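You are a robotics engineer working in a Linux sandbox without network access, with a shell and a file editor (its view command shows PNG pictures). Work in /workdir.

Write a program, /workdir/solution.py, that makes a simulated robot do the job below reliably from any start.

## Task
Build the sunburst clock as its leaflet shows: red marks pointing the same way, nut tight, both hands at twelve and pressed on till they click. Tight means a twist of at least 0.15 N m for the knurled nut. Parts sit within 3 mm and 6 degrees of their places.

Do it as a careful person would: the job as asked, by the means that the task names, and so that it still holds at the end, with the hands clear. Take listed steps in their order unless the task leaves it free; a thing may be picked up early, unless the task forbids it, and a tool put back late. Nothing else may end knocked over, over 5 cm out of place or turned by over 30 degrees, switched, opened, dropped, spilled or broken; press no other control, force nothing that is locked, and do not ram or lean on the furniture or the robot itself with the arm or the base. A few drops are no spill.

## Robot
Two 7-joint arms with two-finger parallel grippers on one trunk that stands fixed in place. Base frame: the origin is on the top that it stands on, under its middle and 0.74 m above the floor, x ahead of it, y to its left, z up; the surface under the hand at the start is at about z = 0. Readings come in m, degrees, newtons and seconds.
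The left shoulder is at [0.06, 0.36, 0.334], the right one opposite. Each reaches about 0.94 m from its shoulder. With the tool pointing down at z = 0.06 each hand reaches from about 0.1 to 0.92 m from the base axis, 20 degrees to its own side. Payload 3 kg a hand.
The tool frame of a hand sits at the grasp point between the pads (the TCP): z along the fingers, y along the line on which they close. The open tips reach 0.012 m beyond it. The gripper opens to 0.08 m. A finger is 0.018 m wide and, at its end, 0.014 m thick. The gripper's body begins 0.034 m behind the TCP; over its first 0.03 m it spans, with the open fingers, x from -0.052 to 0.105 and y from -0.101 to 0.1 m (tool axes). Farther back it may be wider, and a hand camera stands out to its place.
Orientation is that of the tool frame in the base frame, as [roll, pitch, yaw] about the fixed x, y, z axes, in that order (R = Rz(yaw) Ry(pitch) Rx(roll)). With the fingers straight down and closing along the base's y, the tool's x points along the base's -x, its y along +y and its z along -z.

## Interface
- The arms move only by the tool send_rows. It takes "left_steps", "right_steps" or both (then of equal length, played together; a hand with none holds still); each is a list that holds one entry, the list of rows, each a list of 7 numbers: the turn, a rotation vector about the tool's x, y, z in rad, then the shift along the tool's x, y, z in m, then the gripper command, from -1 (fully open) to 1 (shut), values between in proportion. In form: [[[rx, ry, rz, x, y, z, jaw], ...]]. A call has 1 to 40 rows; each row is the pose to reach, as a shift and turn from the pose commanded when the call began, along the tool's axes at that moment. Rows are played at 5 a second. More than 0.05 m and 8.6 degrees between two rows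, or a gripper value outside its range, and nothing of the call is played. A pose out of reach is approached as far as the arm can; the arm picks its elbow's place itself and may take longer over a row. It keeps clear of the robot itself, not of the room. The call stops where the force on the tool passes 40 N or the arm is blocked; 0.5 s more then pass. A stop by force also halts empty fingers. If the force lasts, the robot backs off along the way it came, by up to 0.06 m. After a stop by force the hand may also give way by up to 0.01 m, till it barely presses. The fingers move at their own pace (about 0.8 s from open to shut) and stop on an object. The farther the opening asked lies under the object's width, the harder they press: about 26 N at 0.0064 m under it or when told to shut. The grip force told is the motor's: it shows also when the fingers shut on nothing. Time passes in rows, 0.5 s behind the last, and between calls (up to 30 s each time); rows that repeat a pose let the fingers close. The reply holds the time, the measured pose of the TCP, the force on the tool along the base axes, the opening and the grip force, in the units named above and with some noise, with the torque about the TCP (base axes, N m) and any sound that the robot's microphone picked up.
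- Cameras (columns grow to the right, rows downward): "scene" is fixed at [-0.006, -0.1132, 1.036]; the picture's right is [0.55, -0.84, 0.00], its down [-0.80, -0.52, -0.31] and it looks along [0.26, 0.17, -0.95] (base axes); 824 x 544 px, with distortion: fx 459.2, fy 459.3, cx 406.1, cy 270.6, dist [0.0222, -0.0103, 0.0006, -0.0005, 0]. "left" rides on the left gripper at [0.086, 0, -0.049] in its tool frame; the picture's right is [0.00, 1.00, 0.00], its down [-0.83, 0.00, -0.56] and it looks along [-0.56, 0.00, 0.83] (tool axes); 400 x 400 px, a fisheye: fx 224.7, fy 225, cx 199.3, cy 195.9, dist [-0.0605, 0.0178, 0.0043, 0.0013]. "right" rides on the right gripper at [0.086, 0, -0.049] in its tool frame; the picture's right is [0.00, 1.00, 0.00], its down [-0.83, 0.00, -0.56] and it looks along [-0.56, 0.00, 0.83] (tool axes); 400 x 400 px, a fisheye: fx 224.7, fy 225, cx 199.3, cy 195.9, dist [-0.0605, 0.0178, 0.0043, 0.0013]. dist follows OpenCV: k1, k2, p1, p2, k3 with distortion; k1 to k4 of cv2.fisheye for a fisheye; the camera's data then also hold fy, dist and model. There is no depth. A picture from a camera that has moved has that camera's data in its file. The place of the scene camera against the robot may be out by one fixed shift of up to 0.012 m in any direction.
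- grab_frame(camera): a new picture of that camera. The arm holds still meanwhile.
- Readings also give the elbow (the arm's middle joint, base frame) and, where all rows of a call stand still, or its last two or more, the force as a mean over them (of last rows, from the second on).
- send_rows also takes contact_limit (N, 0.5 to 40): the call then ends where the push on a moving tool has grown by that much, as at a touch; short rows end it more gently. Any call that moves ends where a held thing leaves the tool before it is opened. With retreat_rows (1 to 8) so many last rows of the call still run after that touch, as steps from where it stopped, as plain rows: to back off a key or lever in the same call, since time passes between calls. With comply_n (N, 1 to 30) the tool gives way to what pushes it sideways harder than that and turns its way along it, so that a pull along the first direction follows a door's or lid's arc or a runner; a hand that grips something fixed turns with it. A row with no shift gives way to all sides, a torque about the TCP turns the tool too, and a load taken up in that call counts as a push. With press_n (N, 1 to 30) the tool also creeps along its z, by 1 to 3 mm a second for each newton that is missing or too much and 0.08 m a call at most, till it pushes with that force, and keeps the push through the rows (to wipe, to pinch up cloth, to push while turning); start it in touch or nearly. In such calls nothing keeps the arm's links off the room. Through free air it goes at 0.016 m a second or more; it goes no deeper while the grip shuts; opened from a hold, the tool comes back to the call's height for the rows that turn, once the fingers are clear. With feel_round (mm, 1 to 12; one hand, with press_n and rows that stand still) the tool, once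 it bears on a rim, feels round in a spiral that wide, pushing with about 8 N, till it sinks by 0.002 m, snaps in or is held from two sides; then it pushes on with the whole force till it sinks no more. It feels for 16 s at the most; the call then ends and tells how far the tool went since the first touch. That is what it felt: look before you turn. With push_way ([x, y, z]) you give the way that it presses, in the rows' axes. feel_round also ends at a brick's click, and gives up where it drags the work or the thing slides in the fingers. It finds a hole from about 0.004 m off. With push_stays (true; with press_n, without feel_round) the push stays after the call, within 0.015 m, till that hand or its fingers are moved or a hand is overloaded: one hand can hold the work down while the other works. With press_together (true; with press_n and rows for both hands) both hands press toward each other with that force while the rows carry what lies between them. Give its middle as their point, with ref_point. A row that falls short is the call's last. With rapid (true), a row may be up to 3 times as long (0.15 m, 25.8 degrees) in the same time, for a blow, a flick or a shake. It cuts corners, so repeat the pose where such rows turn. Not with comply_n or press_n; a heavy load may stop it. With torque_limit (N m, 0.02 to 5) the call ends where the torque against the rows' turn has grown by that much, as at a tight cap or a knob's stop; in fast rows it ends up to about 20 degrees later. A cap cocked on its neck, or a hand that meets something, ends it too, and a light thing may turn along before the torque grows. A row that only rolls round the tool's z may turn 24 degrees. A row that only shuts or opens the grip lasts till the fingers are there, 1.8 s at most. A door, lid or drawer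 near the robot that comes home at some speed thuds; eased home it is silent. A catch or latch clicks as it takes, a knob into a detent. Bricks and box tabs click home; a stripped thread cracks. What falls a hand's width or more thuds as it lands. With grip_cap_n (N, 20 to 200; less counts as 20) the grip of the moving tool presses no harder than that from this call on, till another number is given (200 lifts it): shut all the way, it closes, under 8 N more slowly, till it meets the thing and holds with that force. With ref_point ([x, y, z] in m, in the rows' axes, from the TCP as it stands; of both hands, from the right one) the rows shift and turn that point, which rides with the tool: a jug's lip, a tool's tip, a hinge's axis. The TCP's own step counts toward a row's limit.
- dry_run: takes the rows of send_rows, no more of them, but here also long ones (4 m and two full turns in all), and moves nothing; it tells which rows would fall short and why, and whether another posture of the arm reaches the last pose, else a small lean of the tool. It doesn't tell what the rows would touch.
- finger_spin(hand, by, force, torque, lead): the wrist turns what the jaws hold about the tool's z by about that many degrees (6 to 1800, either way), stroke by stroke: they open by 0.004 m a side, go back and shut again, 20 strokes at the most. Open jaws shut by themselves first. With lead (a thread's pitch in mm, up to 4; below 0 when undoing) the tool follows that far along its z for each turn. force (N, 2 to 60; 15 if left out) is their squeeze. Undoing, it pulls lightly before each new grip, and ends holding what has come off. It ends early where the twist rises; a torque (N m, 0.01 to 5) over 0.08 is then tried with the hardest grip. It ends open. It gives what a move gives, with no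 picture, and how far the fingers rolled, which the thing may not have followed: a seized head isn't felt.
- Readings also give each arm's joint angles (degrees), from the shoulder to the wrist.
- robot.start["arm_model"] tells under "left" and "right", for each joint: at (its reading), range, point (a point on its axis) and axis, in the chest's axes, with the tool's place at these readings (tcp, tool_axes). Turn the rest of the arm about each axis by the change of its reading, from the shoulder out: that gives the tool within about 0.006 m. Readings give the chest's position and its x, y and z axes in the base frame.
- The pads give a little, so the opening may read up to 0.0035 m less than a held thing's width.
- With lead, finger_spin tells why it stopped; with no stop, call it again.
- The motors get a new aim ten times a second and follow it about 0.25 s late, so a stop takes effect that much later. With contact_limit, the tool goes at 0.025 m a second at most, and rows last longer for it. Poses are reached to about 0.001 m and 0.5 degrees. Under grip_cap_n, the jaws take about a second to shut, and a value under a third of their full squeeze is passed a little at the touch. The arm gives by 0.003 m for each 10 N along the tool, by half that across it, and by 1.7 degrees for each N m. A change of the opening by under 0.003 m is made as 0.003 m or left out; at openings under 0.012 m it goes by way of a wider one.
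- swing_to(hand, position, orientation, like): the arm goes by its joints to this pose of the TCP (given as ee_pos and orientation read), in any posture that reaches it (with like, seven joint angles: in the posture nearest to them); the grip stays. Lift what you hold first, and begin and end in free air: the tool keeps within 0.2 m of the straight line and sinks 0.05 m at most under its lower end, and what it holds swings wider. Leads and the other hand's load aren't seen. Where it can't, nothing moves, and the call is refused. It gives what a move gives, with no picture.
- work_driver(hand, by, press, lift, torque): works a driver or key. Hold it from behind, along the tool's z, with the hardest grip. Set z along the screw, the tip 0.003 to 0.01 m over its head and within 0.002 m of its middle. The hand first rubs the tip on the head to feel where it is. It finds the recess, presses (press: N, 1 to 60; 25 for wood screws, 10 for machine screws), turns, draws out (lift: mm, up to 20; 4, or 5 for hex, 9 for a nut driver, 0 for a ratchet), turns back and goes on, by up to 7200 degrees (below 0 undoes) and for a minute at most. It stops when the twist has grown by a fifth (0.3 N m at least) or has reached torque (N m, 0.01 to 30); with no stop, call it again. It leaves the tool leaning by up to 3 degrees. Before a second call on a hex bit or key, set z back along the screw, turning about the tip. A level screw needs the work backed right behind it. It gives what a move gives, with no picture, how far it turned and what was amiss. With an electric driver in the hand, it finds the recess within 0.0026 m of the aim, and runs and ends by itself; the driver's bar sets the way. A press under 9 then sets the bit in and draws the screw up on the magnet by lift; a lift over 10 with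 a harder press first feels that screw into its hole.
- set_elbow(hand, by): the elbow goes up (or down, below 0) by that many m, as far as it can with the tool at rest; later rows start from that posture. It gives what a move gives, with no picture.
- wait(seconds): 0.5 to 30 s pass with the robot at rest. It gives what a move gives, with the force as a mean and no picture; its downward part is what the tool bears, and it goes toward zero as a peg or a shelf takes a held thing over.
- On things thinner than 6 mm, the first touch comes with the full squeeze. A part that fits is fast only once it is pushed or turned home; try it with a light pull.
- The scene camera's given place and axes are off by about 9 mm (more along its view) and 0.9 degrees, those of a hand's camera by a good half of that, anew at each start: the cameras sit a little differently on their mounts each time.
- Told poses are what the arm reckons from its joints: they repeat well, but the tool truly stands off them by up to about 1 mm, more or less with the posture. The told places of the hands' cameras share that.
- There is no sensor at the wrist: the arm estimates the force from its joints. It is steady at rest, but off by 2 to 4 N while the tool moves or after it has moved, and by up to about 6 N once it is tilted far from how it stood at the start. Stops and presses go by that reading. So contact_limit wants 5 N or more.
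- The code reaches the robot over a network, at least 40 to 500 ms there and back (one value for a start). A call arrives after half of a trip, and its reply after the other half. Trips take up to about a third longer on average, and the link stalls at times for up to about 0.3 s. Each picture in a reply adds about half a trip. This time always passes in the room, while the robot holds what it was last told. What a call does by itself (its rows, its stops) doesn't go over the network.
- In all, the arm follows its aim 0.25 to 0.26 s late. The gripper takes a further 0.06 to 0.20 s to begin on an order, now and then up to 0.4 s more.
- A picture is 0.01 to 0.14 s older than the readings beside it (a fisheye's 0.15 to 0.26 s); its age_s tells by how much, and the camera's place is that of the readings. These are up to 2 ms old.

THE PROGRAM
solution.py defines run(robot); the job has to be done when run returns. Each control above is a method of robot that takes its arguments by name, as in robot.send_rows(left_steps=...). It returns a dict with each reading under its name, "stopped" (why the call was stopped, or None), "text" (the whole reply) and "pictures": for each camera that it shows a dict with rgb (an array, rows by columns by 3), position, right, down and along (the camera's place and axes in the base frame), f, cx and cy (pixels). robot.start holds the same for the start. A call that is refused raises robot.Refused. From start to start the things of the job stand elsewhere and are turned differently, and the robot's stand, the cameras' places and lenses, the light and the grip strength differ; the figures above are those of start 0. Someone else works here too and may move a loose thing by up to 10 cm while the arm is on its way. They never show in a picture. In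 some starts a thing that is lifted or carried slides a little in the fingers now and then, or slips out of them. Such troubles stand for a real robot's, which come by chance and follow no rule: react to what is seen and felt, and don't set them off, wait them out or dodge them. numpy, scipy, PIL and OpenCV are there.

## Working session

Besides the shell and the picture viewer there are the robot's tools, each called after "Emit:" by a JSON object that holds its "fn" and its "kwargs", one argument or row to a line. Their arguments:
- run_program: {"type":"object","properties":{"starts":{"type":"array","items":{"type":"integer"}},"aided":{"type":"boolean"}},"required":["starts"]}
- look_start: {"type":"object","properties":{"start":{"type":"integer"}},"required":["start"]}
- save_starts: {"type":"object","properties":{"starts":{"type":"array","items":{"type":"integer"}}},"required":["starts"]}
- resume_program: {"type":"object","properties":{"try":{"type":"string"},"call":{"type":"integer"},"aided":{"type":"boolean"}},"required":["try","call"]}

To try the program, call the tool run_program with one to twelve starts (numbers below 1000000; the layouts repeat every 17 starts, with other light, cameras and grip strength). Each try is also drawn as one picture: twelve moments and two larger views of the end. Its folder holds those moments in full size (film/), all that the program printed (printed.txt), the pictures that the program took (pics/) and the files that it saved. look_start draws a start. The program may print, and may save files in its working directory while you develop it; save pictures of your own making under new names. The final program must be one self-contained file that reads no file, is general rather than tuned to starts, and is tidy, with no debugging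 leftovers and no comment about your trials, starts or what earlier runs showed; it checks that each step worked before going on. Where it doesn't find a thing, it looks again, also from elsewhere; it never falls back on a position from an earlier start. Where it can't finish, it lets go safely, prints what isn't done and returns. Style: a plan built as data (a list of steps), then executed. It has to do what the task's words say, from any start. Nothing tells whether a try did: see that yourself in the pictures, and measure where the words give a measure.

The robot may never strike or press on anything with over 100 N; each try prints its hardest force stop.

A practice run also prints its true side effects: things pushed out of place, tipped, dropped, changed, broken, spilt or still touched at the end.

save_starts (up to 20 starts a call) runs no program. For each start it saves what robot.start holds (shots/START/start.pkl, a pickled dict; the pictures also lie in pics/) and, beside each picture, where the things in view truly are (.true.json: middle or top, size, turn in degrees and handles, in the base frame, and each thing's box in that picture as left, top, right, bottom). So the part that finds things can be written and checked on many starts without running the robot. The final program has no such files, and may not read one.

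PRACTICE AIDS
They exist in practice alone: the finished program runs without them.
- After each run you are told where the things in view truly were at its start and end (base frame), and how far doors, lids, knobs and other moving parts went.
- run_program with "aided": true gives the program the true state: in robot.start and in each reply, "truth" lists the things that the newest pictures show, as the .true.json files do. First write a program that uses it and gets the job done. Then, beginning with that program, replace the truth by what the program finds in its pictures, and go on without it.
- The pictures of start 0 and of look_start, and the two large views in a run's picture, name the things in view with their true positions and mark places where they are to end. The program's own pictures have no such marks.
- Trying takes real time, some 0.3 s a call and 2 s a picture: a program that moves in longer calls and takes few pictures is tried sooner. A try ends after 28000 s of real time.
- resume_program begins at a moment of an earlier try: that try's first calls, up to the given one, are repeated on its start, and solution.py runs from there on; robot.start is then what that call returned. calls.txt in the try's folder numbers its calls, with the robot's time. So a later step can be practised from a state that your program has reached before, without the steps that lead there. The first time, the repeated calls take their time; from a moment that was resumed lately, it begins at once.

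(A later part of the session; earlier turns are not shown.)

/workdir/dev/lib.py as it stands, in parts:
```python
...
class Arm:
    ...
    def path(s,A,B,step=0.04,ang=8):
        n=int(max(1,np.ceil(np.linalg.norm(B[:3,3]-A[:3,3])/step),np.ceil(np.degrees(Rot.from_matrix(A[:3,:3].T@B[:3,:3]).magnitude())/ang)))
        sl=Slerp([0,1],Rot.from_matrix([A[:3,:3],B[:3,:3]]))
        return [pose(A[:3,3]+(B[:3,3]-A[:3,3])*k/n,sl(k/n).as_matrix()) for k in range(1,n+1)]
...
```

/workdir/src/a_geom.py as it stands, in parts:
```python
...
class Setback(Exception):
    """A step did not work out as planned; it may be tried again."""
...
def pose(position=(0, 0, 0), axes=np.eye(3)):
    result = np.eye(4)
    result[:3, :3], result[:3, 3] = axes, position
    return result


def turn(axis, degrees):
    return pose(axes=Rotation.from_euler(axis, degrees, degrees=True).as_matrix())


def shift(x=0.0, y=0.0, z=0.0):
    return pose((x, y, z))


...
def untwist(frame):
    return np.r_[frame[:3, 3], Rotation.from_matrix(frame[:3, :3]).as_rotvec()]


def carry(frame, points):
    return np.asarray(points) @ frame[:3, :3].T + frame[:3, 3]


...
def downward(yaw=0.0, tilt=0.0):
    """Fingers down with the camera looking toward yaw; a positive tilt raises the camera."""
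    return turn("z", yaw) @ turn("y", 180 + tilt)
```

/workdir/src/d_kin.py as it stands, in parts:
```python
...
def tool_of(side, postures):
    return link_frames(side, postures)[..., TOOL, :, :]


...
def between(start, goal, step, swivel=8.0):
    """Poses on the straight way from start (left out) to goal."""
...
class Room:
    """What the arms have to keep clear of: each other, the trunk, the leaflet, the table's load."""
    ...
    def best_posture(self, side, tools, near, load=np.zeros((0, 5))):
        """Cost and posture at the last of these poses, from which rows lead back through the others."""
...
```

```bash
cd /workdir; cat > src/e_arm.py <<'E'
# ---------------------------------------------------------------- one arm

OPEN = 0.08
PARKED = np.array([[-50.0, -25, 0, 130, 0, 75, -45], [-90.0, -15, 0, 125, 0, 70, -45]])


class Arm:
    """One arm with its gripper and camera. Its poses are kept in the frame of that camera's data."""

    def __init__(self, robot, side, room):
        self.robot, self.side, self.room = robot, side, room
        self.mount = Mount()
        self.chance = np.random.default_rng(0)
        self.offsets = []
        self.jaw = OPEN
        self.held = None
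        self.read(robot.start)

    def read(self, reply):
        name = self.side + "_"
        self.reply = reply
        self.reading = np.array(reply[name + "ee_pos"])
        self.tool = pose(self.reading + (np.mean(self.offsets[-8:], 0) if self.offsets else 0),
                         Rotation.from_euler("xyz", reply[name + "orientation"], degrees=True).as_matrix())
        self.gap = reply[name + "finger_gap"]
        self.force = np.array(reply[name + "force"])
        self.room.postures[self.side] = np.array(reply[name + "joint angles"])
        return reply

    @property
    def posture(self):
        return self.room.postures[self.side]

    def load(self):
        """Balls round the fingers and what they hold."""
        balls = [(TOOL, 0, way * (self.gap / 2 + 0.008), z, r)
                 for way in (1, -1) for z, r in ((0.002, 0.011), (-0.02, 0.016))]
        if self.held is not None:
            balls += [(TOOL, *point, 0.004) for point in carry(self.held.pose, self.held.shape.corners)]
        return np.array(balls)

    def look(self):
        self.rows([np.eye(4)])
        view = View(self.robot.grab_frame(camera=self.side)["pictures"][self.side], self.mount, self.gap)
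        self.offsets.append(view.tool[:3, 3] - self.reading)
        self.tool = view.tool
        return view

    def rows(self, steps, **options):
        """Plays steps that are given in the tool's frame."""
        jaw = float(np.clip(1 - 2 * self.jaw / OPEN, -1, 1))
        rows = [[*map(float, untwist(step)[[3, 4, 5, 0, 1, 2]]), jaw] for step in steps]
        try:
            return self.read(self.robot.send_rows(**{self.side + "_steps": [rows]}, **options))
        except self.robot.Refused as refusal:
            raise Setback(f"the {self.side} arm refused a move ({refusal})")

    def glide(self, goal, step=0.025, **options):
        """Moves the tool straight toward the goal and returns why it stopped, or None."""
        while True:
            stops = between(self.tool, goal, step)
            stopped = self.rows([inv(self.tool) @ stop for stop in stops[:40]], **options)["stopped"]
            if stopped or len(stops) <= 40:
                return stopped

    def move(self, goal, step=0.025):
        """A straight move through free air."""
        stopped = self.glide(goal, step)
        if stopped or norm(self.tool[:3, 3] - goal[:3, 3]) > 0.004:
            raise Setback(f"the {self.side} arm did not get there ({stopped or 'out of reach'})")

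    def rise(self, by, step=0.025):
        return self.glide(shift(z=by) @ self.tool, step)

    def set_jaw(self, gap, **options):
        self.jaw = gap
        self.rows([np.eye(4)] * 3, **options)

    def swing(self, goal):
        """Takes the arm by its joints to a posture, on a way that keeps clear of everything."""
        route = self.room.route(self.side, goal, self.load(), self.chance)
        if route is None:
            raise Setback(f"the {self.side} arm found no free way")
        for start, end in zip([self.posture, *route], route):
            for posture in np.linspace(start, end, 2 + int((abs(end - start) / [50, 40, 50, 40, 90, 50, 170]).max()))[1:]:
                tool = tool_of(self.side, posture)
                try:
                    reply = self.read(self.robot.swing_to(
                        hand=self.side, position=tool[:3, 3].tolist(), like=posture.tolist(),
                        orientation=Rotation.from_matrix(tool[:3, :3]).as_euler("xyz", degrees=True).tolist()))
                except self.robot.Refused as refusal:
                    raise Setback(f"the {self.side} arm refused a swing ({refusal})")
                if reply["stopped"]:
                    raise Setback(f"the {self.side} arm was stopped ({reply['stopped']})")

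    def swing_to(self, tool):
        _, posture = self.room.best_posture(self.side, [tool], self.posture, self.load())
        if posture is None:
            raise Setback(f"the {self.side} arm cannot stand there")
        self.swing(posture)

    def park(self, posture=PARKED[0]):
        if abs(self.posture - posture)[:6].max() > 12:
            self.swing(np.r_[posture[:6], np.clip(self.posture[6], -140, 50)])


E
cat > src/c_view.py <<'E'
# ---------------------------------------------------------------- pictures

CAMERA = pose((0.086, 0, -0.049), np.array([[0, -0.8267, -0.5626], [1, 0, 0], [0, -0.5626, 0.8267]]))


class Mount:
    """How a hand camera truly sits, against the place that is told for it."""

    def __init__(self):
        self.error = np.eye(4)
        self.calibrated = False


def camera_at(place, yaw, tilt):
    """The tool pose that puts the camera at this place."""
    return shift(*place) @ downward(yaw, tilt) @ shift(*-CAMERA[:3, 3])


def camera_on(target, distance, yaw, tilt):
    """The tool pose that has the target in the middle of the picture."""
    return camera_at(target - distance * (downward(yaw, tilt) @ CAMERA)[:3, 2], yaw, tilt)


class View:
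    def __init__(self, picture, mount, gap):
        self.mount, self.gap = mount, gap
        axes = np.stack([picture["right"], picture["down"], picture["along"]], 1)
        self.told = pose(picture["position"], Rotation.from_matrix(axes).as_matrix())
        self.tool = self.told @ inv(CAMERA)
E
cat > dev/build.sh <<'E'
#!/bin/bash
cat /workdir/src/[a-z]_*.py > /workdir/clock.py
E
chmod +x dev/build.sh; dev/build.sh
cat > solution.py <<'E'
import sys,json,time; sys.path.insert(0,'/workdir')
from clock import *
np.set_printoptions(precision=3,suppress=True,linewidth=200)
def run(robot):
    room=Room(); A={s:Arm(robot,s,room) for s in SIDES}; truth={}; meta=[]
    def note(r):
        for t in r.get('truth',[]): truth[t['name'],round(t['centre'][0],2) if 'ray' in t['name'] and 'rest' not in t['name'] else 0]=t
    note(robot.start)
    def shot(a,tag,tool):
        try: a.swing_to(tool)
        except Setback as e: print(tag,e); return
        a.rows([np.eye(4)]); r=robot.grab_frame(camera=a.side); note(r)
        meta.append(dict(tag=tag,side=a.side,pic=r['pictures'][a.side],gap=a.gap,truth=r['truth']))
    for a in A.values(): a.rise(max(0.36-a.tool[2,3],0.01),0.04)
    A['left'].park()
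    for side in SIDES:
        a=A[side]; s=1 if side=='left' else -1
        for k,(x,y,z,tilt) in enumerate([(.32,.10,.40,10),(.17,.15,.37,20),(.32,.42,.40,20)]):
            shot(a,f'survey{k}',camera_at((x,s*y,z),0,tilt))
        lf=truth['clock leaflet',0]; room.leaflet=shift(*lf['centre'][:2])@turn('z',lf['yaw']+90)@shift(-.0965)
        b=truth['clock back',0]; B=shift(*b['centre'][:2])@turn('z',b['yaw']+90)@shift(-.0103); room.clock=B
        for k,(d,yaw,tilt) in enumerate([(.24,-20,30),(.17,-20,0),(.16,70,15),(.15,150,0)]):
            shot(a,f'cal{k}',camera_on(carry(B,[0,0,.018]),d,-s*yaw,tilt))
        names=[k for k in truth if k[0] in(['clock dial','knurled nut','short hour hand','long minute hand'] if side=='right' else ['long brown ray','short teal ray'])]
        if side=='left': names=sorted(names,key=lambda k:k[1])[2:5]
        for k in names:
            t=truth[k]; best=[]
            for yaw in (range(0,360,45) if side=='right' else [t['yaw']]):
                T=shift(*t['centre'][:2],t['foot_top_z'][0]+.075)@downward(yaw,0); best.append((room.best_posture(side,[T],a.posture,a.load())[0],yaw,T))
            c,yaw,T=min(best,key=lambda b:b[0]); shot(a,k[0],T)
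        a.park()
    import pickle; pickle.dump(dict(shots=meta,truth=list(truth.values())),open('data.pkl','wb'))
E
```

```text
(no output)
```

Emit:
{"fn": "run_program", "kwargs": {
  "starts": [0,12],
  "aided": true
}}

```text
start 0: the program ran to its end; ended at 113 s after 91 calls; force stops 0; side effects: none; picture: runs/005_start0/film.png
truly, at the start (base frame, m): clock back middle [0.25, -0.027, 0.028], turned 96.0 degrees; long brown ray middle [0.166, 0.268, 0.014], turned 89.0 degrees; long brown ray middle [0.26, 0.27, 0.014], turned 91.0 degrees; long brown ray middle [0.353, 0.272, 0.014], turned 93.0 degrees; short teal ray middle [0.213, 0.255, 0.014], turned 89.0 degrees; short teal ray middle [0.307, 0.257, 0.014], turned 91.0 degrees; short teal ray middle [0.401, 0.26, 0.014], turned 93.0 degrees; clock dial middle [0.284, -0.364, 0.007], turned 48.0 degrees; knurled nut middle [0.221, -0.244, 0.005], turned 174.0 degrees; short hour hand middle [0.002, -0.122, 0.005], turned 16.0 degrees; long minute hand middle [0.052, -0.217, 0.005], turned -55.0 degrees; clock leaflet middle [0.518, -0.062, 0.133], turned -88.0 degrees; medium tree tier middle [0.345, 0.535, 0.031], turned -108.0 degrees; ray rest middle [0.281, 0.262, 0.005], turned -89.0 degrees; tree leaflet middle [0.574, 0.68, 0.133], turned -90.0 degrees; star middle [0.19, 0.4, 0.035], turned -90.0 degrees
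truly, at the end (base frame, m): clock back middle [0.25, -0.027, 0.028], turned 96.0 degrees; long brown ray middle [0.166, 0.268, 0.014], turned 89.0 degrees; long brown ray middle [0.26, 0.27, 0.014], turned 91.0 degrees; long brown ray middle [0.353, 0.272, 0.014], turned 93.0 degrees; short teal ray middle [0.213, 0.255, 0.014], turned 89.0 degrees; short teal ray middle [0.307, 0.257, 0.014], turned 91.0 degrees; short teal ray middle [0.401, 0.26, 0.014], turned 93.0 degrees; clock dial middle [0.284, -0.364, 0.007], turned 48.0 degrees; knurled nut middle [0.221, -0.244, 0.005], turned 174.0 degrees; short hour hand middle [0.002, -0.122, 0.005], turned 16.0 degrees; long minute hand middle [0.052, -0.217, 0.005], turned -55.0 degrees; tree leaflet middle [0.574, 0.68, 0.133], turned -90.0 degrees; tree base middle [0.235, 0.7, 0.026], turned -90.0 degrees; small tree tier middle [0.39, 0.81, 0.03], turned -70.0 degrees; medium tree tier middle [0.345, 0.535, 0.031], turned -108.0 degrees; yellow peg light middle [0.209, 0.555, 0.025], turned 90.0 degrees
long minute hand the right arm cannot stand there

start 12: the program ran to its end; ended at 113 s after 90 calls; force stops 0; side effects: none; picture: runs/005_start12/film.png
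truly, at the start (base frame, m): clock back middle [0.348, -0.247, 0.028], turned -87.0 degrees; long brown ray middle [0.169, -0.001, 0.014], turned 105.0 degrees; long brown ray middle [0.258, 0.026, 0.014], turned 107.0 degrees; long brown ray middle [0.348, 0.053, 0.014], turned 109.0 degrees; short teal ray middle [0.217, -0.001, 0.014], turned 105.0 degrees; short teal ray middle [0.307, 0.026, 0.014], turned 107.0 degrees; short teal ray middle [0.397, 0.053, 0.014], turned 109.0 degrees; clock dial middle [0.432, -0.63, 0.007], turned 41.0 degrees; knurled nut middle [0.304, -0.483, 0.005], turned -23.0 degrees; short hour hand middle [0.257, -0.557, 0.005], turned -49.0 degrees; long minute hand middle [0.121, -0.66, 0.005], turned 175.0 degrees; clock leaflet middle [0.612, -0.316, 0.133], turned -89.0 degrees; ray rest middle [0.281, 0.024, 0.005], turned -73.0 degrees
truly, at the end (base frame, m): clock back middle [0.348, -0.247, 0.028], turned -87.0 degrees; long brown ray middle [0.169, -0.001, 0.014], turned 105.0 degrees; long brown ray middle [0.258, 0.026, 0.014], turned 107.0 degrees; long brown ray middle [0.348, 0.053, 0.014], turned 109.0 degrees; short teal ray middle [0.217, -0.001, 0.014], turned 105.0 degrees; short teal ray middle [0.307, 0.026, 0.014], turned 107.0 degrees; short teal ray middle [0.397, 0.053, 0.014], turned 109.0 degrees; clock dial middle [0.432, -0.63, 0.007], turned 41.0 degrees; knurled nut middle [0.304, -0.483, 0.005], turned -23.0 degrees; short hour hand middle [0.257, -0.557, 0.005], turned -49.0 degrees; long minute hand middle [0.121, -0.66, 0.005], turned 175.0 degrees; large tree tier middle [0.285, 0.67, 0.033], turned -78.0 degrees; small tree tier middle [0.44, 0.56, 0.03], turned -70.0 degrees
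```

```bash
cd /workdir; ls; ls src dev runs; wc -l src/*; cat dev/build.sh; cat src/a_geom.py src/c_view.py
```

```text
__pycache__
clock.py
dev
pics
runs
shots
solution.py
src
start0
dev:
__pycache__
build.sh
cal1.py
cal_back_cam.npy
cal_back_tcp.npy
cal_lback_cam.npy
g1.py
g2.py
kin.py
kin0.py
lib.py
m0.png
m1.png
m2.png
m3.png
m4.png
mont.py
mount.py
show.py
t_kin.py
tri.py
v.png
v2.png
vis.py

runs:
002_start8
003_start8
004_start4
005_start0
005_start12

src:
a_geom.py
c_view.py
d_kin.py
e_arm.py
   77 src/a_geom.py
   29 src/c_view.py
  237 src/d_kin.py
  106 src/e_arm.py
  449 total
#!/bin/bash
cat /workdir/src/[a-z]_*.py > /workdir/clock.py
"""Builds the sunburst clock: rays, dial, nut and hands, in the order of its leaflet.

Every part is found by matching its known outline against the pictures of the hand
cameras, which are first calibrated on the clock back. Lengths are in m, angles in degrees.
"""
from collections import namedtuple
from itertools import product

import cv2
import numpy as np
from numpy.linalg import inv, norm
from scipy import fft
from scipy.spatial.transform import Rotation

MM = 0.001
SIDES = ("right", "left")


class Setback(Exception):
    """A step did not work out as planned; it may be tried again."""


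# ---------------------------------------------------------------- poses

def pose(position=(0, 0, 0), axes=np.eye(3)):
    result = np.eye(4)
    result[:3, :3], result[:3, 3] = axes, position
    return result


def turn(axis, degrees):
    return pose(axes=Rotation.from_euler(axis, degrees, degrees=True).as_matrix())


def shift(x=0.0, y=0.0, z=0.0):
    return pose((x, y, z))


def twist(vector):
    """The pose of a shift (first three numbers) and a rotation vector (last three, rad)."""
    return pose(vector[:3], Rotation.from_rotvec(vector[3:]).as_matrix())


def untwist(frame):
    return np.r_[frame[:3, 3], Rotation.from_matrix(frame[:3, :3]).as_rotvec()]


def carry(frame, points):
    return np.asarray(points) @ frame[:3, :3].T + frame[:3, 3]


def heading(frame):
    return np.degrees(np.arctan2(frame[1, 0], frame[0, 0]))


def lean(frame):
    return np.degrees(np.arccos(np.clip(frame[2, 2], -1, 1)))


def angle_of(frame):
    return np.degrees(norm(untwist(frame)[3:]))


def wrap(degrees):
    return (degrees + 180) % 360 - 180


def level(frame, z):
    """The same place and heading, lying flat at height z."""
    return shift(frame[0, 3], frame[1, 3], z) @ turn("z", heading(frame))


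def downward(yaw=0.0, tilt=0.0):
    """Fingers down with the camera looking toward yaw; a positive tilt raises the camera."""
    return turn("z", yaw) @ turn("y", 180 + tilt)


# ---------------------------------------------------------------- pictures

CAMERA = pose((0.086, 0, -0.049), np.array([[0, -0.8267, -0.5626], [1, 0, 0], [0, -0.5626, 0.8267]]))


class Mount:
    """How a hand camera truly sits, against the place that is told for it."""

    def __init__(self):
        self.error = np.eye(4)
        self.calibrated = False


def camera_at(place, yaw, tilt):
    """The tool pose that puts the camera at this place."""
    return shift(*place) @ downward(yaw, tilt) @ shift(*-CAMERA[:3, 3])


def camera_on(target, distance, yaw, tilt):
    """The tool pose that has the target in the middle of the picture."""
    return camera_at(target - distance * (downward(yaw, tilt) @ CAMERA)[:3, 2], yaw, tilt)


class View:
    def __init__(self, picture, mount, gap):
        self.mount, self.gap = mount, gap
        axes = np.stack([picture["right"], picture["down"], picture["along"]], 1)
        self.told = pose(picture["position"], Rotation.from_matrix(axes).as_matrix())
        self.tool = self.told @ inv(CAMERA)
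```

```bash
cd /workdir; cat src/d_kin.py src/e_arm.py; cat solution.py
```

```text
# ---------------------------------------------------------------- the arms' build

# Modified DH rows (a, d, alpha) of the right arm; the left arm is its mirror image.
LINKS = [(0, 0.333, 0), (0, 0, -90), (0, 0.316, 90), (0.0825, 0, 90),
         (-0.0825, 0.384, -90), (0, 0, 90), (0.088, 0, 90)]
LINK_STARTS = [shift(a) @ turn("x", alpha) @ shift(z=d) for a, d, alpha in LINKS]
JOINT_SIGN = np.array([1, 1, 1, -1, 1, -1, 1])
JOINT_ZERO = np.array([0, 0, 0, 0, 0, 180, 45])
JOINT_RANGE = np.array([[-164, 164], [-99, 99], [-164, 164], [6, 174],
                        [-164, 164], [-33, 179], [-209, 119]])
FLANGE = shift(z=0.2072) @ turn("z", 135)
MIRROR = {"right": np.eye(4), "left": np.diag([1.0, -1, 1, 1])}
ROOT = {side: MIRROR[side] @ shift(0.06, -0.36, 0.001) for side in SIDES}
TIP = 0.012
TOOL = 8

# Balls that cover an arm: link (8 is the tool), centre in that link's frame, radius.
BALLS = np.array([
    (0, 0, 0, .035, .072), (0, 0, 0, .1, .062), (0, -.075, 0, .04, .072),
    (1, 0, 0, -.17, .056), (1, 0, 0, -.12, .056), (1, 0, -.04, -.06, .056),
    (1, 0, -.03, 0, .058), (1, 0, -.075, 0, .056),
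    (2, 0, 0, .03, .058), (2, 0, 0, .075, .056), (2, 0, -.06, .04, .056),
    (2, 0, -.12, 0, .056), (2, 0, -.17, 0, .056),
    (3, 0, 0, -.1, .057), (3, .04, .03, -.04, .055), (3, .08, .06, 0, .054),
    (4, 0, 0, .06, .054), (4, -.04, .03, .03, .054), (4, -.08, .095, 0, .057),
    (5, 0, 0, -.22, .057), (5, 0, .045, -.18, .045), (5, 0, .075, -.13, .035),
    (5, 0, .085, -.07, .035), (5, 0, .08, 0, .05), (5, 0, .03, 0, .05),
    (6, 0, 0, .009, .05), (6, .045, 0, 0, .047), (6, .088, .04, 0, .045), (6, .088, 0, 0, .045),
    (7, 0, 0, .07, .045), (7, .04, .04, .085, .03),
    *[(TOOL, 0, y, z, .029) for y in (-.074, -.037, 0, .037, .074) for z in (-.063, -.085)],
    (TOOL, -.028, 0, -.07, .024), (TOOL, .055, 0, -.085, .02), (TOOL, .089, 0, -.055, .021)])
BALL_LINK = BALLS[:, 0].astype(int)
SELF_PAIRS = np.array([(a, b) for a, b in product(range(len(BALLS)), repeat=2)
                       if (BALL_LINK[a] <= 2 and BALL_LINK[b] >= 5)
                       or (BALL_LINK[a] == 5 and BALL_LINK[b] == TOOL)]).T
# The trunk between the arms: its pole, its bracket and its foot.
TRUNK = np.array([*[(0.013 - 0.235 * z, 0, z, 0.022) for z in np.arange(0.14, 1.0, 0.025)],
                  *[(x, 0, 0.12, 0.032) for x in (-0.09, -0.05, -0.01, 0.035)],
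                  (-0.01, 0, 0.025, 0.058), (-0.01, 0, 0.065, 0.058)])


def link(joint, degrees):
    angle = np.radians(JOINT_SIGN[joint] * np.asarray(degrees, float) + JOINT_ZERO[joint])
    spin = np.zeros(angle.shape + (4, 4))
    spin[..., 0, 0] = spin[..., 1, 1] = np.cos(angle)
    spin[..., 1, 0], spin[..., 0, 1] = np.sin(angle), -np.sin(angle)
    spin[..., 2, 2] = spin[..., 3, 3] = 1
    return LINK_STARTS[joint] @ spin


def link_frames(side, postures):
    """The frames of the base, the seven links and the tool, for each posture."""
    postures = np.asarray(postures, float)
    frames = [np.broadcast_to(ROOT[side], postures.shape[:-1] + (4, 4))]
    for joint in range(7):
        frames.append(frames[-1] @ link(joint, postures[..., joint]))
    frames.append(frames[-1] @ FLANGE @ MIRROR[side])
    return np.stack(frames, -3)


def tool_of(side, postures):
    return link_frames(side, postures)[..., TOOL, :, :]


def ball_centres(frames, balls=BALLS):
    owners = frames[..., balls[:, 0].astype(int), :3, :]
    return np.einsum("...ij,...j->...i", owners[..., :3], balls[:, 1:4]) + owners[..., 3]


def range_left(postures):
    return np.minimum(postures - JOINT_RANGE[:, 0], JOINT_RANGE[:, 1] - postures)


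def postures_for(side, tool):
    """The postures that put the tool at this pose, sampled along the last joint."""
    q7 = np.arange(*JOINT_RANGE[6], 2.0)
    wrist = inv(ROOT[side]) @ tool @ MIRROR[side] @ inv(FLANGE) @ inv(link(6, q7))
    reach = np.array([0, 0, LINKS[0][1]]) - wrist[:, :3, 3]
    upper, offset, fore = LINKS[2][1], LINKS[3][0], LINKS[4][1]
    a, b = np.hypot(upper, offset), np.hypot(fore, offset)
    bend = (a * a + b * b - (reach ** 2).sum(1)) / (2 * a * b)
    q4 = 180 - np.degrees(np.arccos(np.clip(bend, -1, 1))
                          - np.arctan2(offset, upper) - np.arctan2(offset, fore))
    in_forearm = inv(link(3, q4) @ link(4, 0 * q7))[:, :3] @ [0, 0, -upper, 1]
    in_wrist = np.einsum("nij,ni->nj", wrist[:, :3, :3], reach)
    cone = in_forearm[:, 2] / np.hypot(in_wrist[:, 0], in_wrist[:, 1])
    found = []
    for wrist_way, shoulder_way in product((1, -1), repeat=2):
        q6 = np.arctan2(in_wrist[:, 0], in_wrist[:, 1]) + wrist_way * np.arccos(np.clip(cone, -1, 1))
        q6 = 90 + wrap(90 - np.degrees(q6))
        turned = np.einsum("nij,nj->ni", link(5, q6)[:, :3, :3], in_wrist)
        q5 = wrap(np.degrees(np.arctan2(in_forearm[:, 1], in_forearm[:, 0])
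                             - np.arctan2(turned[:, 1], turned[:, 0])))
        axes = shoulder_way * (wrist @ inv(link(3, q4) @ link(4, q5) @ link(5, q6)))
        q1 = np.degrees(np.arctan2(axes[:, 1, 2], axes[:, 0, 2]))
        q2 = shoulder_way * np.degrees(np.arccos(np.clip(shoulder_way * axes[:, 2, 2], -1, 1)))
        q3 = np.degrees(np.arctan2(axes[:, 2, 1], -axes[:, 2, 0]))
        found.append(np.stack([q1, q2, q3, q4, q5, q6, q7], 1)[(abs(bend) < 1) & (abs(cone) < 1)])
    found = np.vstack(found)
    return found[range_left(found).min(1) > 0] if len(found) else found


def follow(side, postures, tool):
    """The postures after moving the tool to a pose nearby with the least joint motion."""
    handed = JOINT_SIGN * MIRROR[side][1, 1]
    for _ in range(3):
        frames = link_frames(side, postures)
        now = frames[:, TOOL]
        axes = frames[:, 1:8, :3, 2] * handed[:, None]
        levers = now[:, None, :3, 3] - frames[:, 1:8, :3, 3]
        rates = np.concatenate([np.cross(axes, levers), axes], 2)
        error = np.c_[tool[:3, 3] - now[:, :3, 3],
                      Rotation.from_matrix(tool[:3, :3] @ now[:, :3, :3].transpose(0, 2, 1)).as_rotvec()]
        weights = np.linalg.solve(rates.transpose(0, 2, 1) @ rates + 1e-6 * np.eye(6), error[..., None])
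        postures = postures + np.degrees(rates @ weights)[..., 0]
    return postures


def between(start, goal, step, swivel=8.0):
    """Poses on the straight way from start (left out) to goal."""
    spin = untwist(inv(start) @ goal)[3:]
    way = goal[:3, 3] - start[:3, 3]
    count = int(np.ceil(max(norm(way) / step, np.degrees(norm(spin)) / swivel, 1)))
    return [pose(start[:3, 3] + way * k / count,
                 start[:3, :3] @ Rotation.from_rotvec(spin * k / count).as_matrix())
            for k in range(1, count + 1)]


# ---------------------------------------------------------------- keeping clear

MARGIN = 0.006
TRAVEL_HEIGHT = 0.062
LEAFLET_WIDTH, LEAFLET_HEIGHT, LEAFLET_SLOPE = 0.42, 0.265, 62.0
WALL_BEHIND_LEAFLET = 0.21
CLUTTER_HEIGHT = 0.085


class Room:
    """What the arms have to keep clear of: each other, the trunk, the leaflet, the table's load."""

    def __init__(self):
        self.postures = {}
        self.leaflet = None
        self.clock = None
        self.clutter = None

    def clearance(self, side, postures, load=np.zeros((0, 5)), floor=0.0):
        """The smallest gap in each posture; the load's balls have to stay above the floor."""
        balls = np.vstack([BALLS, load])
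        centres, radii = ball_centres(link_frames(side, postures), balls), balls[:, 4]
        a, b = SELF_PAIRS
        own = norm(centres[:, a] - centres[:, b], axis=2) - radii[a] - radii[b]
        moving = balls[:, 0] >= 2
        is_load = (np.arange(len(balls)) >= len(BALLS))[moving]
        centres, radii, links = centres[:, moving], radii[moving], balls[moving, 0]

        other = SIDES[1 - SIDES.index(side)]
        fixed = np.vstack([TRUNK, np.c_[ball_centres(link_frames(other, self.postures[other])), BALLS[:, 4]]])
        squares = (centres ** 2).sum(2)[..., None] - 2 * centres @ fixed[:, :3].T + (fixed[:, :3] ** 2).sum(1)
        gaps = [(np.sqrt(np.maximum(squares, 0)) - fixed[:, 3]).min(2)]

        z = centres[..., 2]
        gaps.append(z - np.where(is_load, floor - MARGIN, np.where(links <= 4, 0.2, max(floor - MARGIN, 0.02))))
        if self.leaflet is None:
            gaps.append(np.maximum(z - LEAFLET_HEIGHT, 0.38 - centres[..., 0]))
        else:
            x, y, _ = np.moveaxis(carry(inv(self.leaflet), centres), -1, 0)
            slope = np.radians(LEAFLET_SLOPE)
            ahead = np.maximum(z * np.cos(slope) - x * np.sin(slope), z - LEAFLET_HEIGHT)
            gaps.append(np.maximum(ahead, abs(y) - LEAFLET_WIDTH / 2) - 0.006)
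            gaps.append(WALL_BEHIND_LEAFLET - x)
        if self.clutter is not None:
            gaps.append(np.maximum(z - CLUTTER_HEIGHT, -carry(inv(self.clutter), centres)[..., 0]))
        if self.clock is not None:
            off_axis = norm(centres[..., :2] - self.clock[:2, 3], axis=2)
            for radius, height in ((0.06, 0.036), (0.004, 0.053)):
                gaps.append(np.where(is_load, 1.0, np.maximum(off_axis - radius, z - height)))
        return np.minimum((np.min(gaps, 0) - radii).min(1), own.min(1))

    def best_posture(self, side, tools, near, load=np.zeros((0, 5))):
        """Cost and posture at the last of these poses, from which rows lead back through the others."""
        postures = postures_for(side, tools[0])
        cost = np.zeros(len(postures))
        stops = [tools[0]] + [p for a, b in zip(tools, tools[1:]) for p in between(a, b, 0.035, 15.0)]
        for tool in stops:
            if len(postures):
                postures = follow(side, postures, tool)
                keep = range_left(postures).min(1) > 2
                postures, cost = postures[keep], cost[keep]
            if not len(postures):
                return np.inf, None
            gap = self.clearance(side, postures, load)
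            elbow = link_frames(side, postures)[:, 4, 2, 3]
            strain = (2 * np.exp(-range_left(postures) / 7).sum(1) + 3 * np.exp(-gap / 0.015)
                      + 30 * np.maximum(0.62 - elbow, 0) ** 2 + (postures[:, 4] / 120) ** 2)
            postures, cost = postures[gap > MARGIN], np.maximum(cost, strain)[gap > MARGIN]
        if not len(postures):
            return np.inf, None
        cost = cost + ((postures[:, [0, 2]] - [20, 10]) ** 2).sum(1) / 110 ** 2 + norm(postures - near, axis=1) / 500
        return cost.min(), postures[cost.argmin()]

    def passable(self, side, route, load):
        """Whether the joints can go straight from posture to posture, at a safe height."""
        steps = np.vstack([np.linspace(a, b, 2 + int(abs(b - a).max() / 3)) for a, b in zip(route, route[1:])])
        gaps = self.clearance(side, steps, load, TRAVEL_HEIGHT)
        from_start, from_goal = (abs(steps - steps[end]).max(1) for end in (0, -1))
        needed = np.minimum(np.minimum(gaps[0] + from_start * 4e-4, gaps[-1] + from_goal * 4e-4) - 0.002, 0.018)
        return bool((gaps > needed).all() and tool_of(side, steps)[:, 2, 2].max() < -0.45)

    def route(self, side, goal, load, chance):
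        """Postures that lead to the goal, or None."""
        start = self.postures[side]

        def raised(posture, by):
            tool = tool_of(side, posture)
            for stop in between(tool, shift(z=by) @ tool, 0.04):
                posture = follow(side, posture[None], stop)[0]
            return np.clip(posture, *(JOINT_RANGE + [3, -3]).T)

        def detours():
            yield []
            middle = (start + goal) / 2
            for by in (0.04, 0.1, 0.18):
                yield [raised(middle, by)]
                yield [raised(start, by), raised(goal, by)]
            for spread in np.linspace(8, 40, 150):
                aside = chance.normal(0, spread, 7) * [1, 0.4, 1, 0.6, 0.6, 0.6, 1.5]
                ends = np.clip([start + aside, middle + aside, goal + aside], *(JOINT_RANGE + [8, -8]).T)
                yield [ends[1]]
                yield [ends[0], ends[2]]

        for stops in detours():
            if self.passable(side, [start, *stops, goal], load):
                return [*stops, goal]
        return None


# ---------------------------------------------------------------- one arm

OPEN = 0.08
PARKED = np.array([[-50.0, -25, 0, 130, 0, 75, -45], [-90.0, -15, 0, 125, 0, 70, -45]])


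class Arm:
    """One arm with its gripper and camera. Its poses are kept in the frame of that camera's data."""

    def __init__(self, robot, side, room):
        self.robot, self.side, self.room = robot, side, room
        self.mount = Mount()
        self.chance = np.random.default_rng(0)
        self.offsets = []
        self.jaw = OPEN
        self.held = None
        self.read(robot.start)

    def read(self, reply):
        name = self.side + "_"
        self.reply = reply
        self.reading = np.array(reply[name + "ee_pos"])
        self.tool = pose(self.reading + (np.mean(self.offsets[-8:], 0) if self.offsets else 0),
                         Rotation.from_euler("xyz", reply[name + "orientation"], degrees=True).as_matrix())
        self.gap = reply[name + "finger_gap"]
        self.force = np.array(reply[name + "force"])
        self.room.postures[self.side] = np.array(reply[name + "joint angles"])
        return reply

    @property
    def posture(self):
        return self.room.postures[self.side]

    def load(self):
        """Balls round the fingers and what they hold."""
        balls = [(TOOL, 0, way * (self.gap / 2 + 0.008), z, r)
                 for way in (1, -1) for z, r in ((0.002, 0.011), (-0.02, 0.016))]
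        if self.held is not None:
            balls += [(TOOL, *point, 0.004) for point in carry(self.held.pose, self.held.shape.corners)]
        return np.array(balls)

    def look(self):
        self.rows([np.eye(4)])
        view = View(self.robot.grab_frame(camera=self.side)["pictures"][self.side], self.mount, self.gap)
        self.offsets.append(view.tool[:3, 3] - self.reading)
        self.tool = view.tool
        return view

    def rows(self, steps, **options):
        """Plays steps that are given in the tool's frame."""
        jaw = float(np.clip(1 - 2 * self.jaw / OPEN, -1, 1))
        rows = [[*map(float, untwist(step)[[3, 4, 5, 0, 1, 2]]), jaw] for step in steps]
        try:
            return self.read(self.robot.send_rows(**{self.side + "_steps": [rows]}, **options))
        except self.robot.Refused as refusal:
            raise Setback(f"the {self.side} arm refused a move ({refusal})")

    def glide(self, goal, step=0.025, **options):
        """Moves the tool straight toward the goal and returns why it stopped, or None."""
        while True:
            stops = between(self.tool, goal, step)
            stopped = self.rows([inv(self.tool) @ stop for stop in stops[:40]], **options)["stopped"]
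            if stopped or len(stops) <= 40:
                return stopped

    def move(self, goal, step=0.025):
        """A straight move through free air."""
        stopped = self.glide(goal, step)
        if stopped or norm(self.tool[:3, 3] - goal[:3, 3]) > 0.004:
            raise Setback(f"the {self.side} arm did not get there ({stopped or 'out of reach'})")

    def rise(self, by, step=0.025):
        return self.glide(shift(z=by) @ self.tool, step)

    def set_jaw(self, gap, **options):
        self.jaw = gap
        self.rows([np.eye(4)] * 3, **options)

    def swing(self, goal):
        """Takes the arm by its joints to a posture, on a way that keeps clear of everything."""
        route = self.room.route(self.side, goal, self.load(), self.chance)
        if route is None:
            raise Setback(f"the {self.side} arm found no free way")
        for start, end in zip([self.posture, *route], route):
            for posture in np.linspace(start, end, 2 + int((abs(end - start) / [50, 40, 50, 40, 90, 50, 170]).max()))[1:]:
                tool = tool_of(self.side, posture)
                try:
                    reply = self.read(self.robot.swing_to(
                        hand=self.side, position=tool[:3, 3].tolist(), like=posture.tolist(),
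                        orientation=Rotation.from_matrix(tool[:3, :3]).as_euler("xyz", degrees=True).tolist()))
                except self.robot.Refused as refusal:
                    raise Setback(f"the {self.side} arm refused a swing ({refusal})")
                if reply["stopped"]:
                    raise Setback(f"the {self.side} arm was stopped ({reply['stopped']})")

    def swing_to(self, tool):
        _, posture = self.room.best_posture(self.side, [tool], self.posture, self.load())
        if posture is None:
            raise Setback(f"the {self.side} arm cannot stand there")
        self.swing(posture)

    def park(self, posture=PARKED[0]):
        if abs(self.posture - posture)[:6].max() > 12:
            self.swing(np.r_[posture[:6], np.clip(self.posture[6], -140, 50)])


import sys,json,time; sys.path.insert(0,'/workdir')
from clock import *
np.set_printoptions(precision=3,suppress=True,linewidth=200)
def run(robot):
    room=Room(); A={s:Arm(robot,s,room) for s in SIDES}; truth={}; meta=[]
    def note(r):
        for t in r.get('truth',[]): truth[t['name'],round(t['centre'][0],2) if 'ray' in t['name'] and 'rest' not in t['name'] else 0]=t
    note(robot.start)
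    def shot(a,tag,tool):
        try: a.swing_to(tool)
        except Setback as e: print(tag,e); return
        a.rows([np.eye(4)]); r=robot.grab_frame(camera=a.side); note(r)
        meta.append(dict(tag=tag,side=a.side,pic=r['pictures'][a.side],gap=a.gap,truth=r['truth']))
    for a in A.values(): a.rise(max(0.36-a.tool[2,3],0.01),0.04)
    A['left'].park()
    for side in SIDES:
        a=A[side]; s=1 if side=='left' else -1
        for k,(x,y,z,tilt) in enumerate([(.32,.10,.40,10),(.17,.15,.37,20),(.32,.42,.40,20)]):
            shot(a,f'survey{k}',camera_at((x,s*y,z),0,tilt))
        lf=truth['clock leaflet',0]; room.leaflet=shift(*lf['centre'][:2])@turn('z',lf['yaw']+90)@shift(-.0965)
        b=truth['clock back',0]; B=shift(*b['centre'][:2])@turn('z',b['yaw']+90)@shift(-.0103); room.clock=B
        for k,(d,yaw,tilt) in enumerate([(.24,-20,30),(.17,-20,0),(.16,70,15),(.15,150,0)]):
            shot(a,f'cal{k}',camera_on(carry(B,[0,0,.018]),d,-s*yaw,tilt))
        names=[k for k in truth if k[0] in(['clock dial','knurled nut','short hour hand','long minute hand'] if side=='right' else ['long brown ray','short teal ray'])]
        if side=='left': names=sorted(names,key=lambda k:k[1])[2:5]
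        for k in names:
            t=truth[k]; best=[]
            for yaw in (range(0,360,45) if side=='right' else [t['yaw']]):
                T=shift(*t['centre'][:2],t['foot_top_z'][0]+.075)@downward(yaw,0); best.append((room.best_posture(side,[T],a.posture,a.load())[0],yaw,T))
            c,yaw,T=min(best,key=lambda b:b[0]); shot(a,k[0],T)
        a.park()
    import pickle; pickle.dump(dict(shots=meta,truth=list(truth.values())),open('data.pkl','wb'))
```

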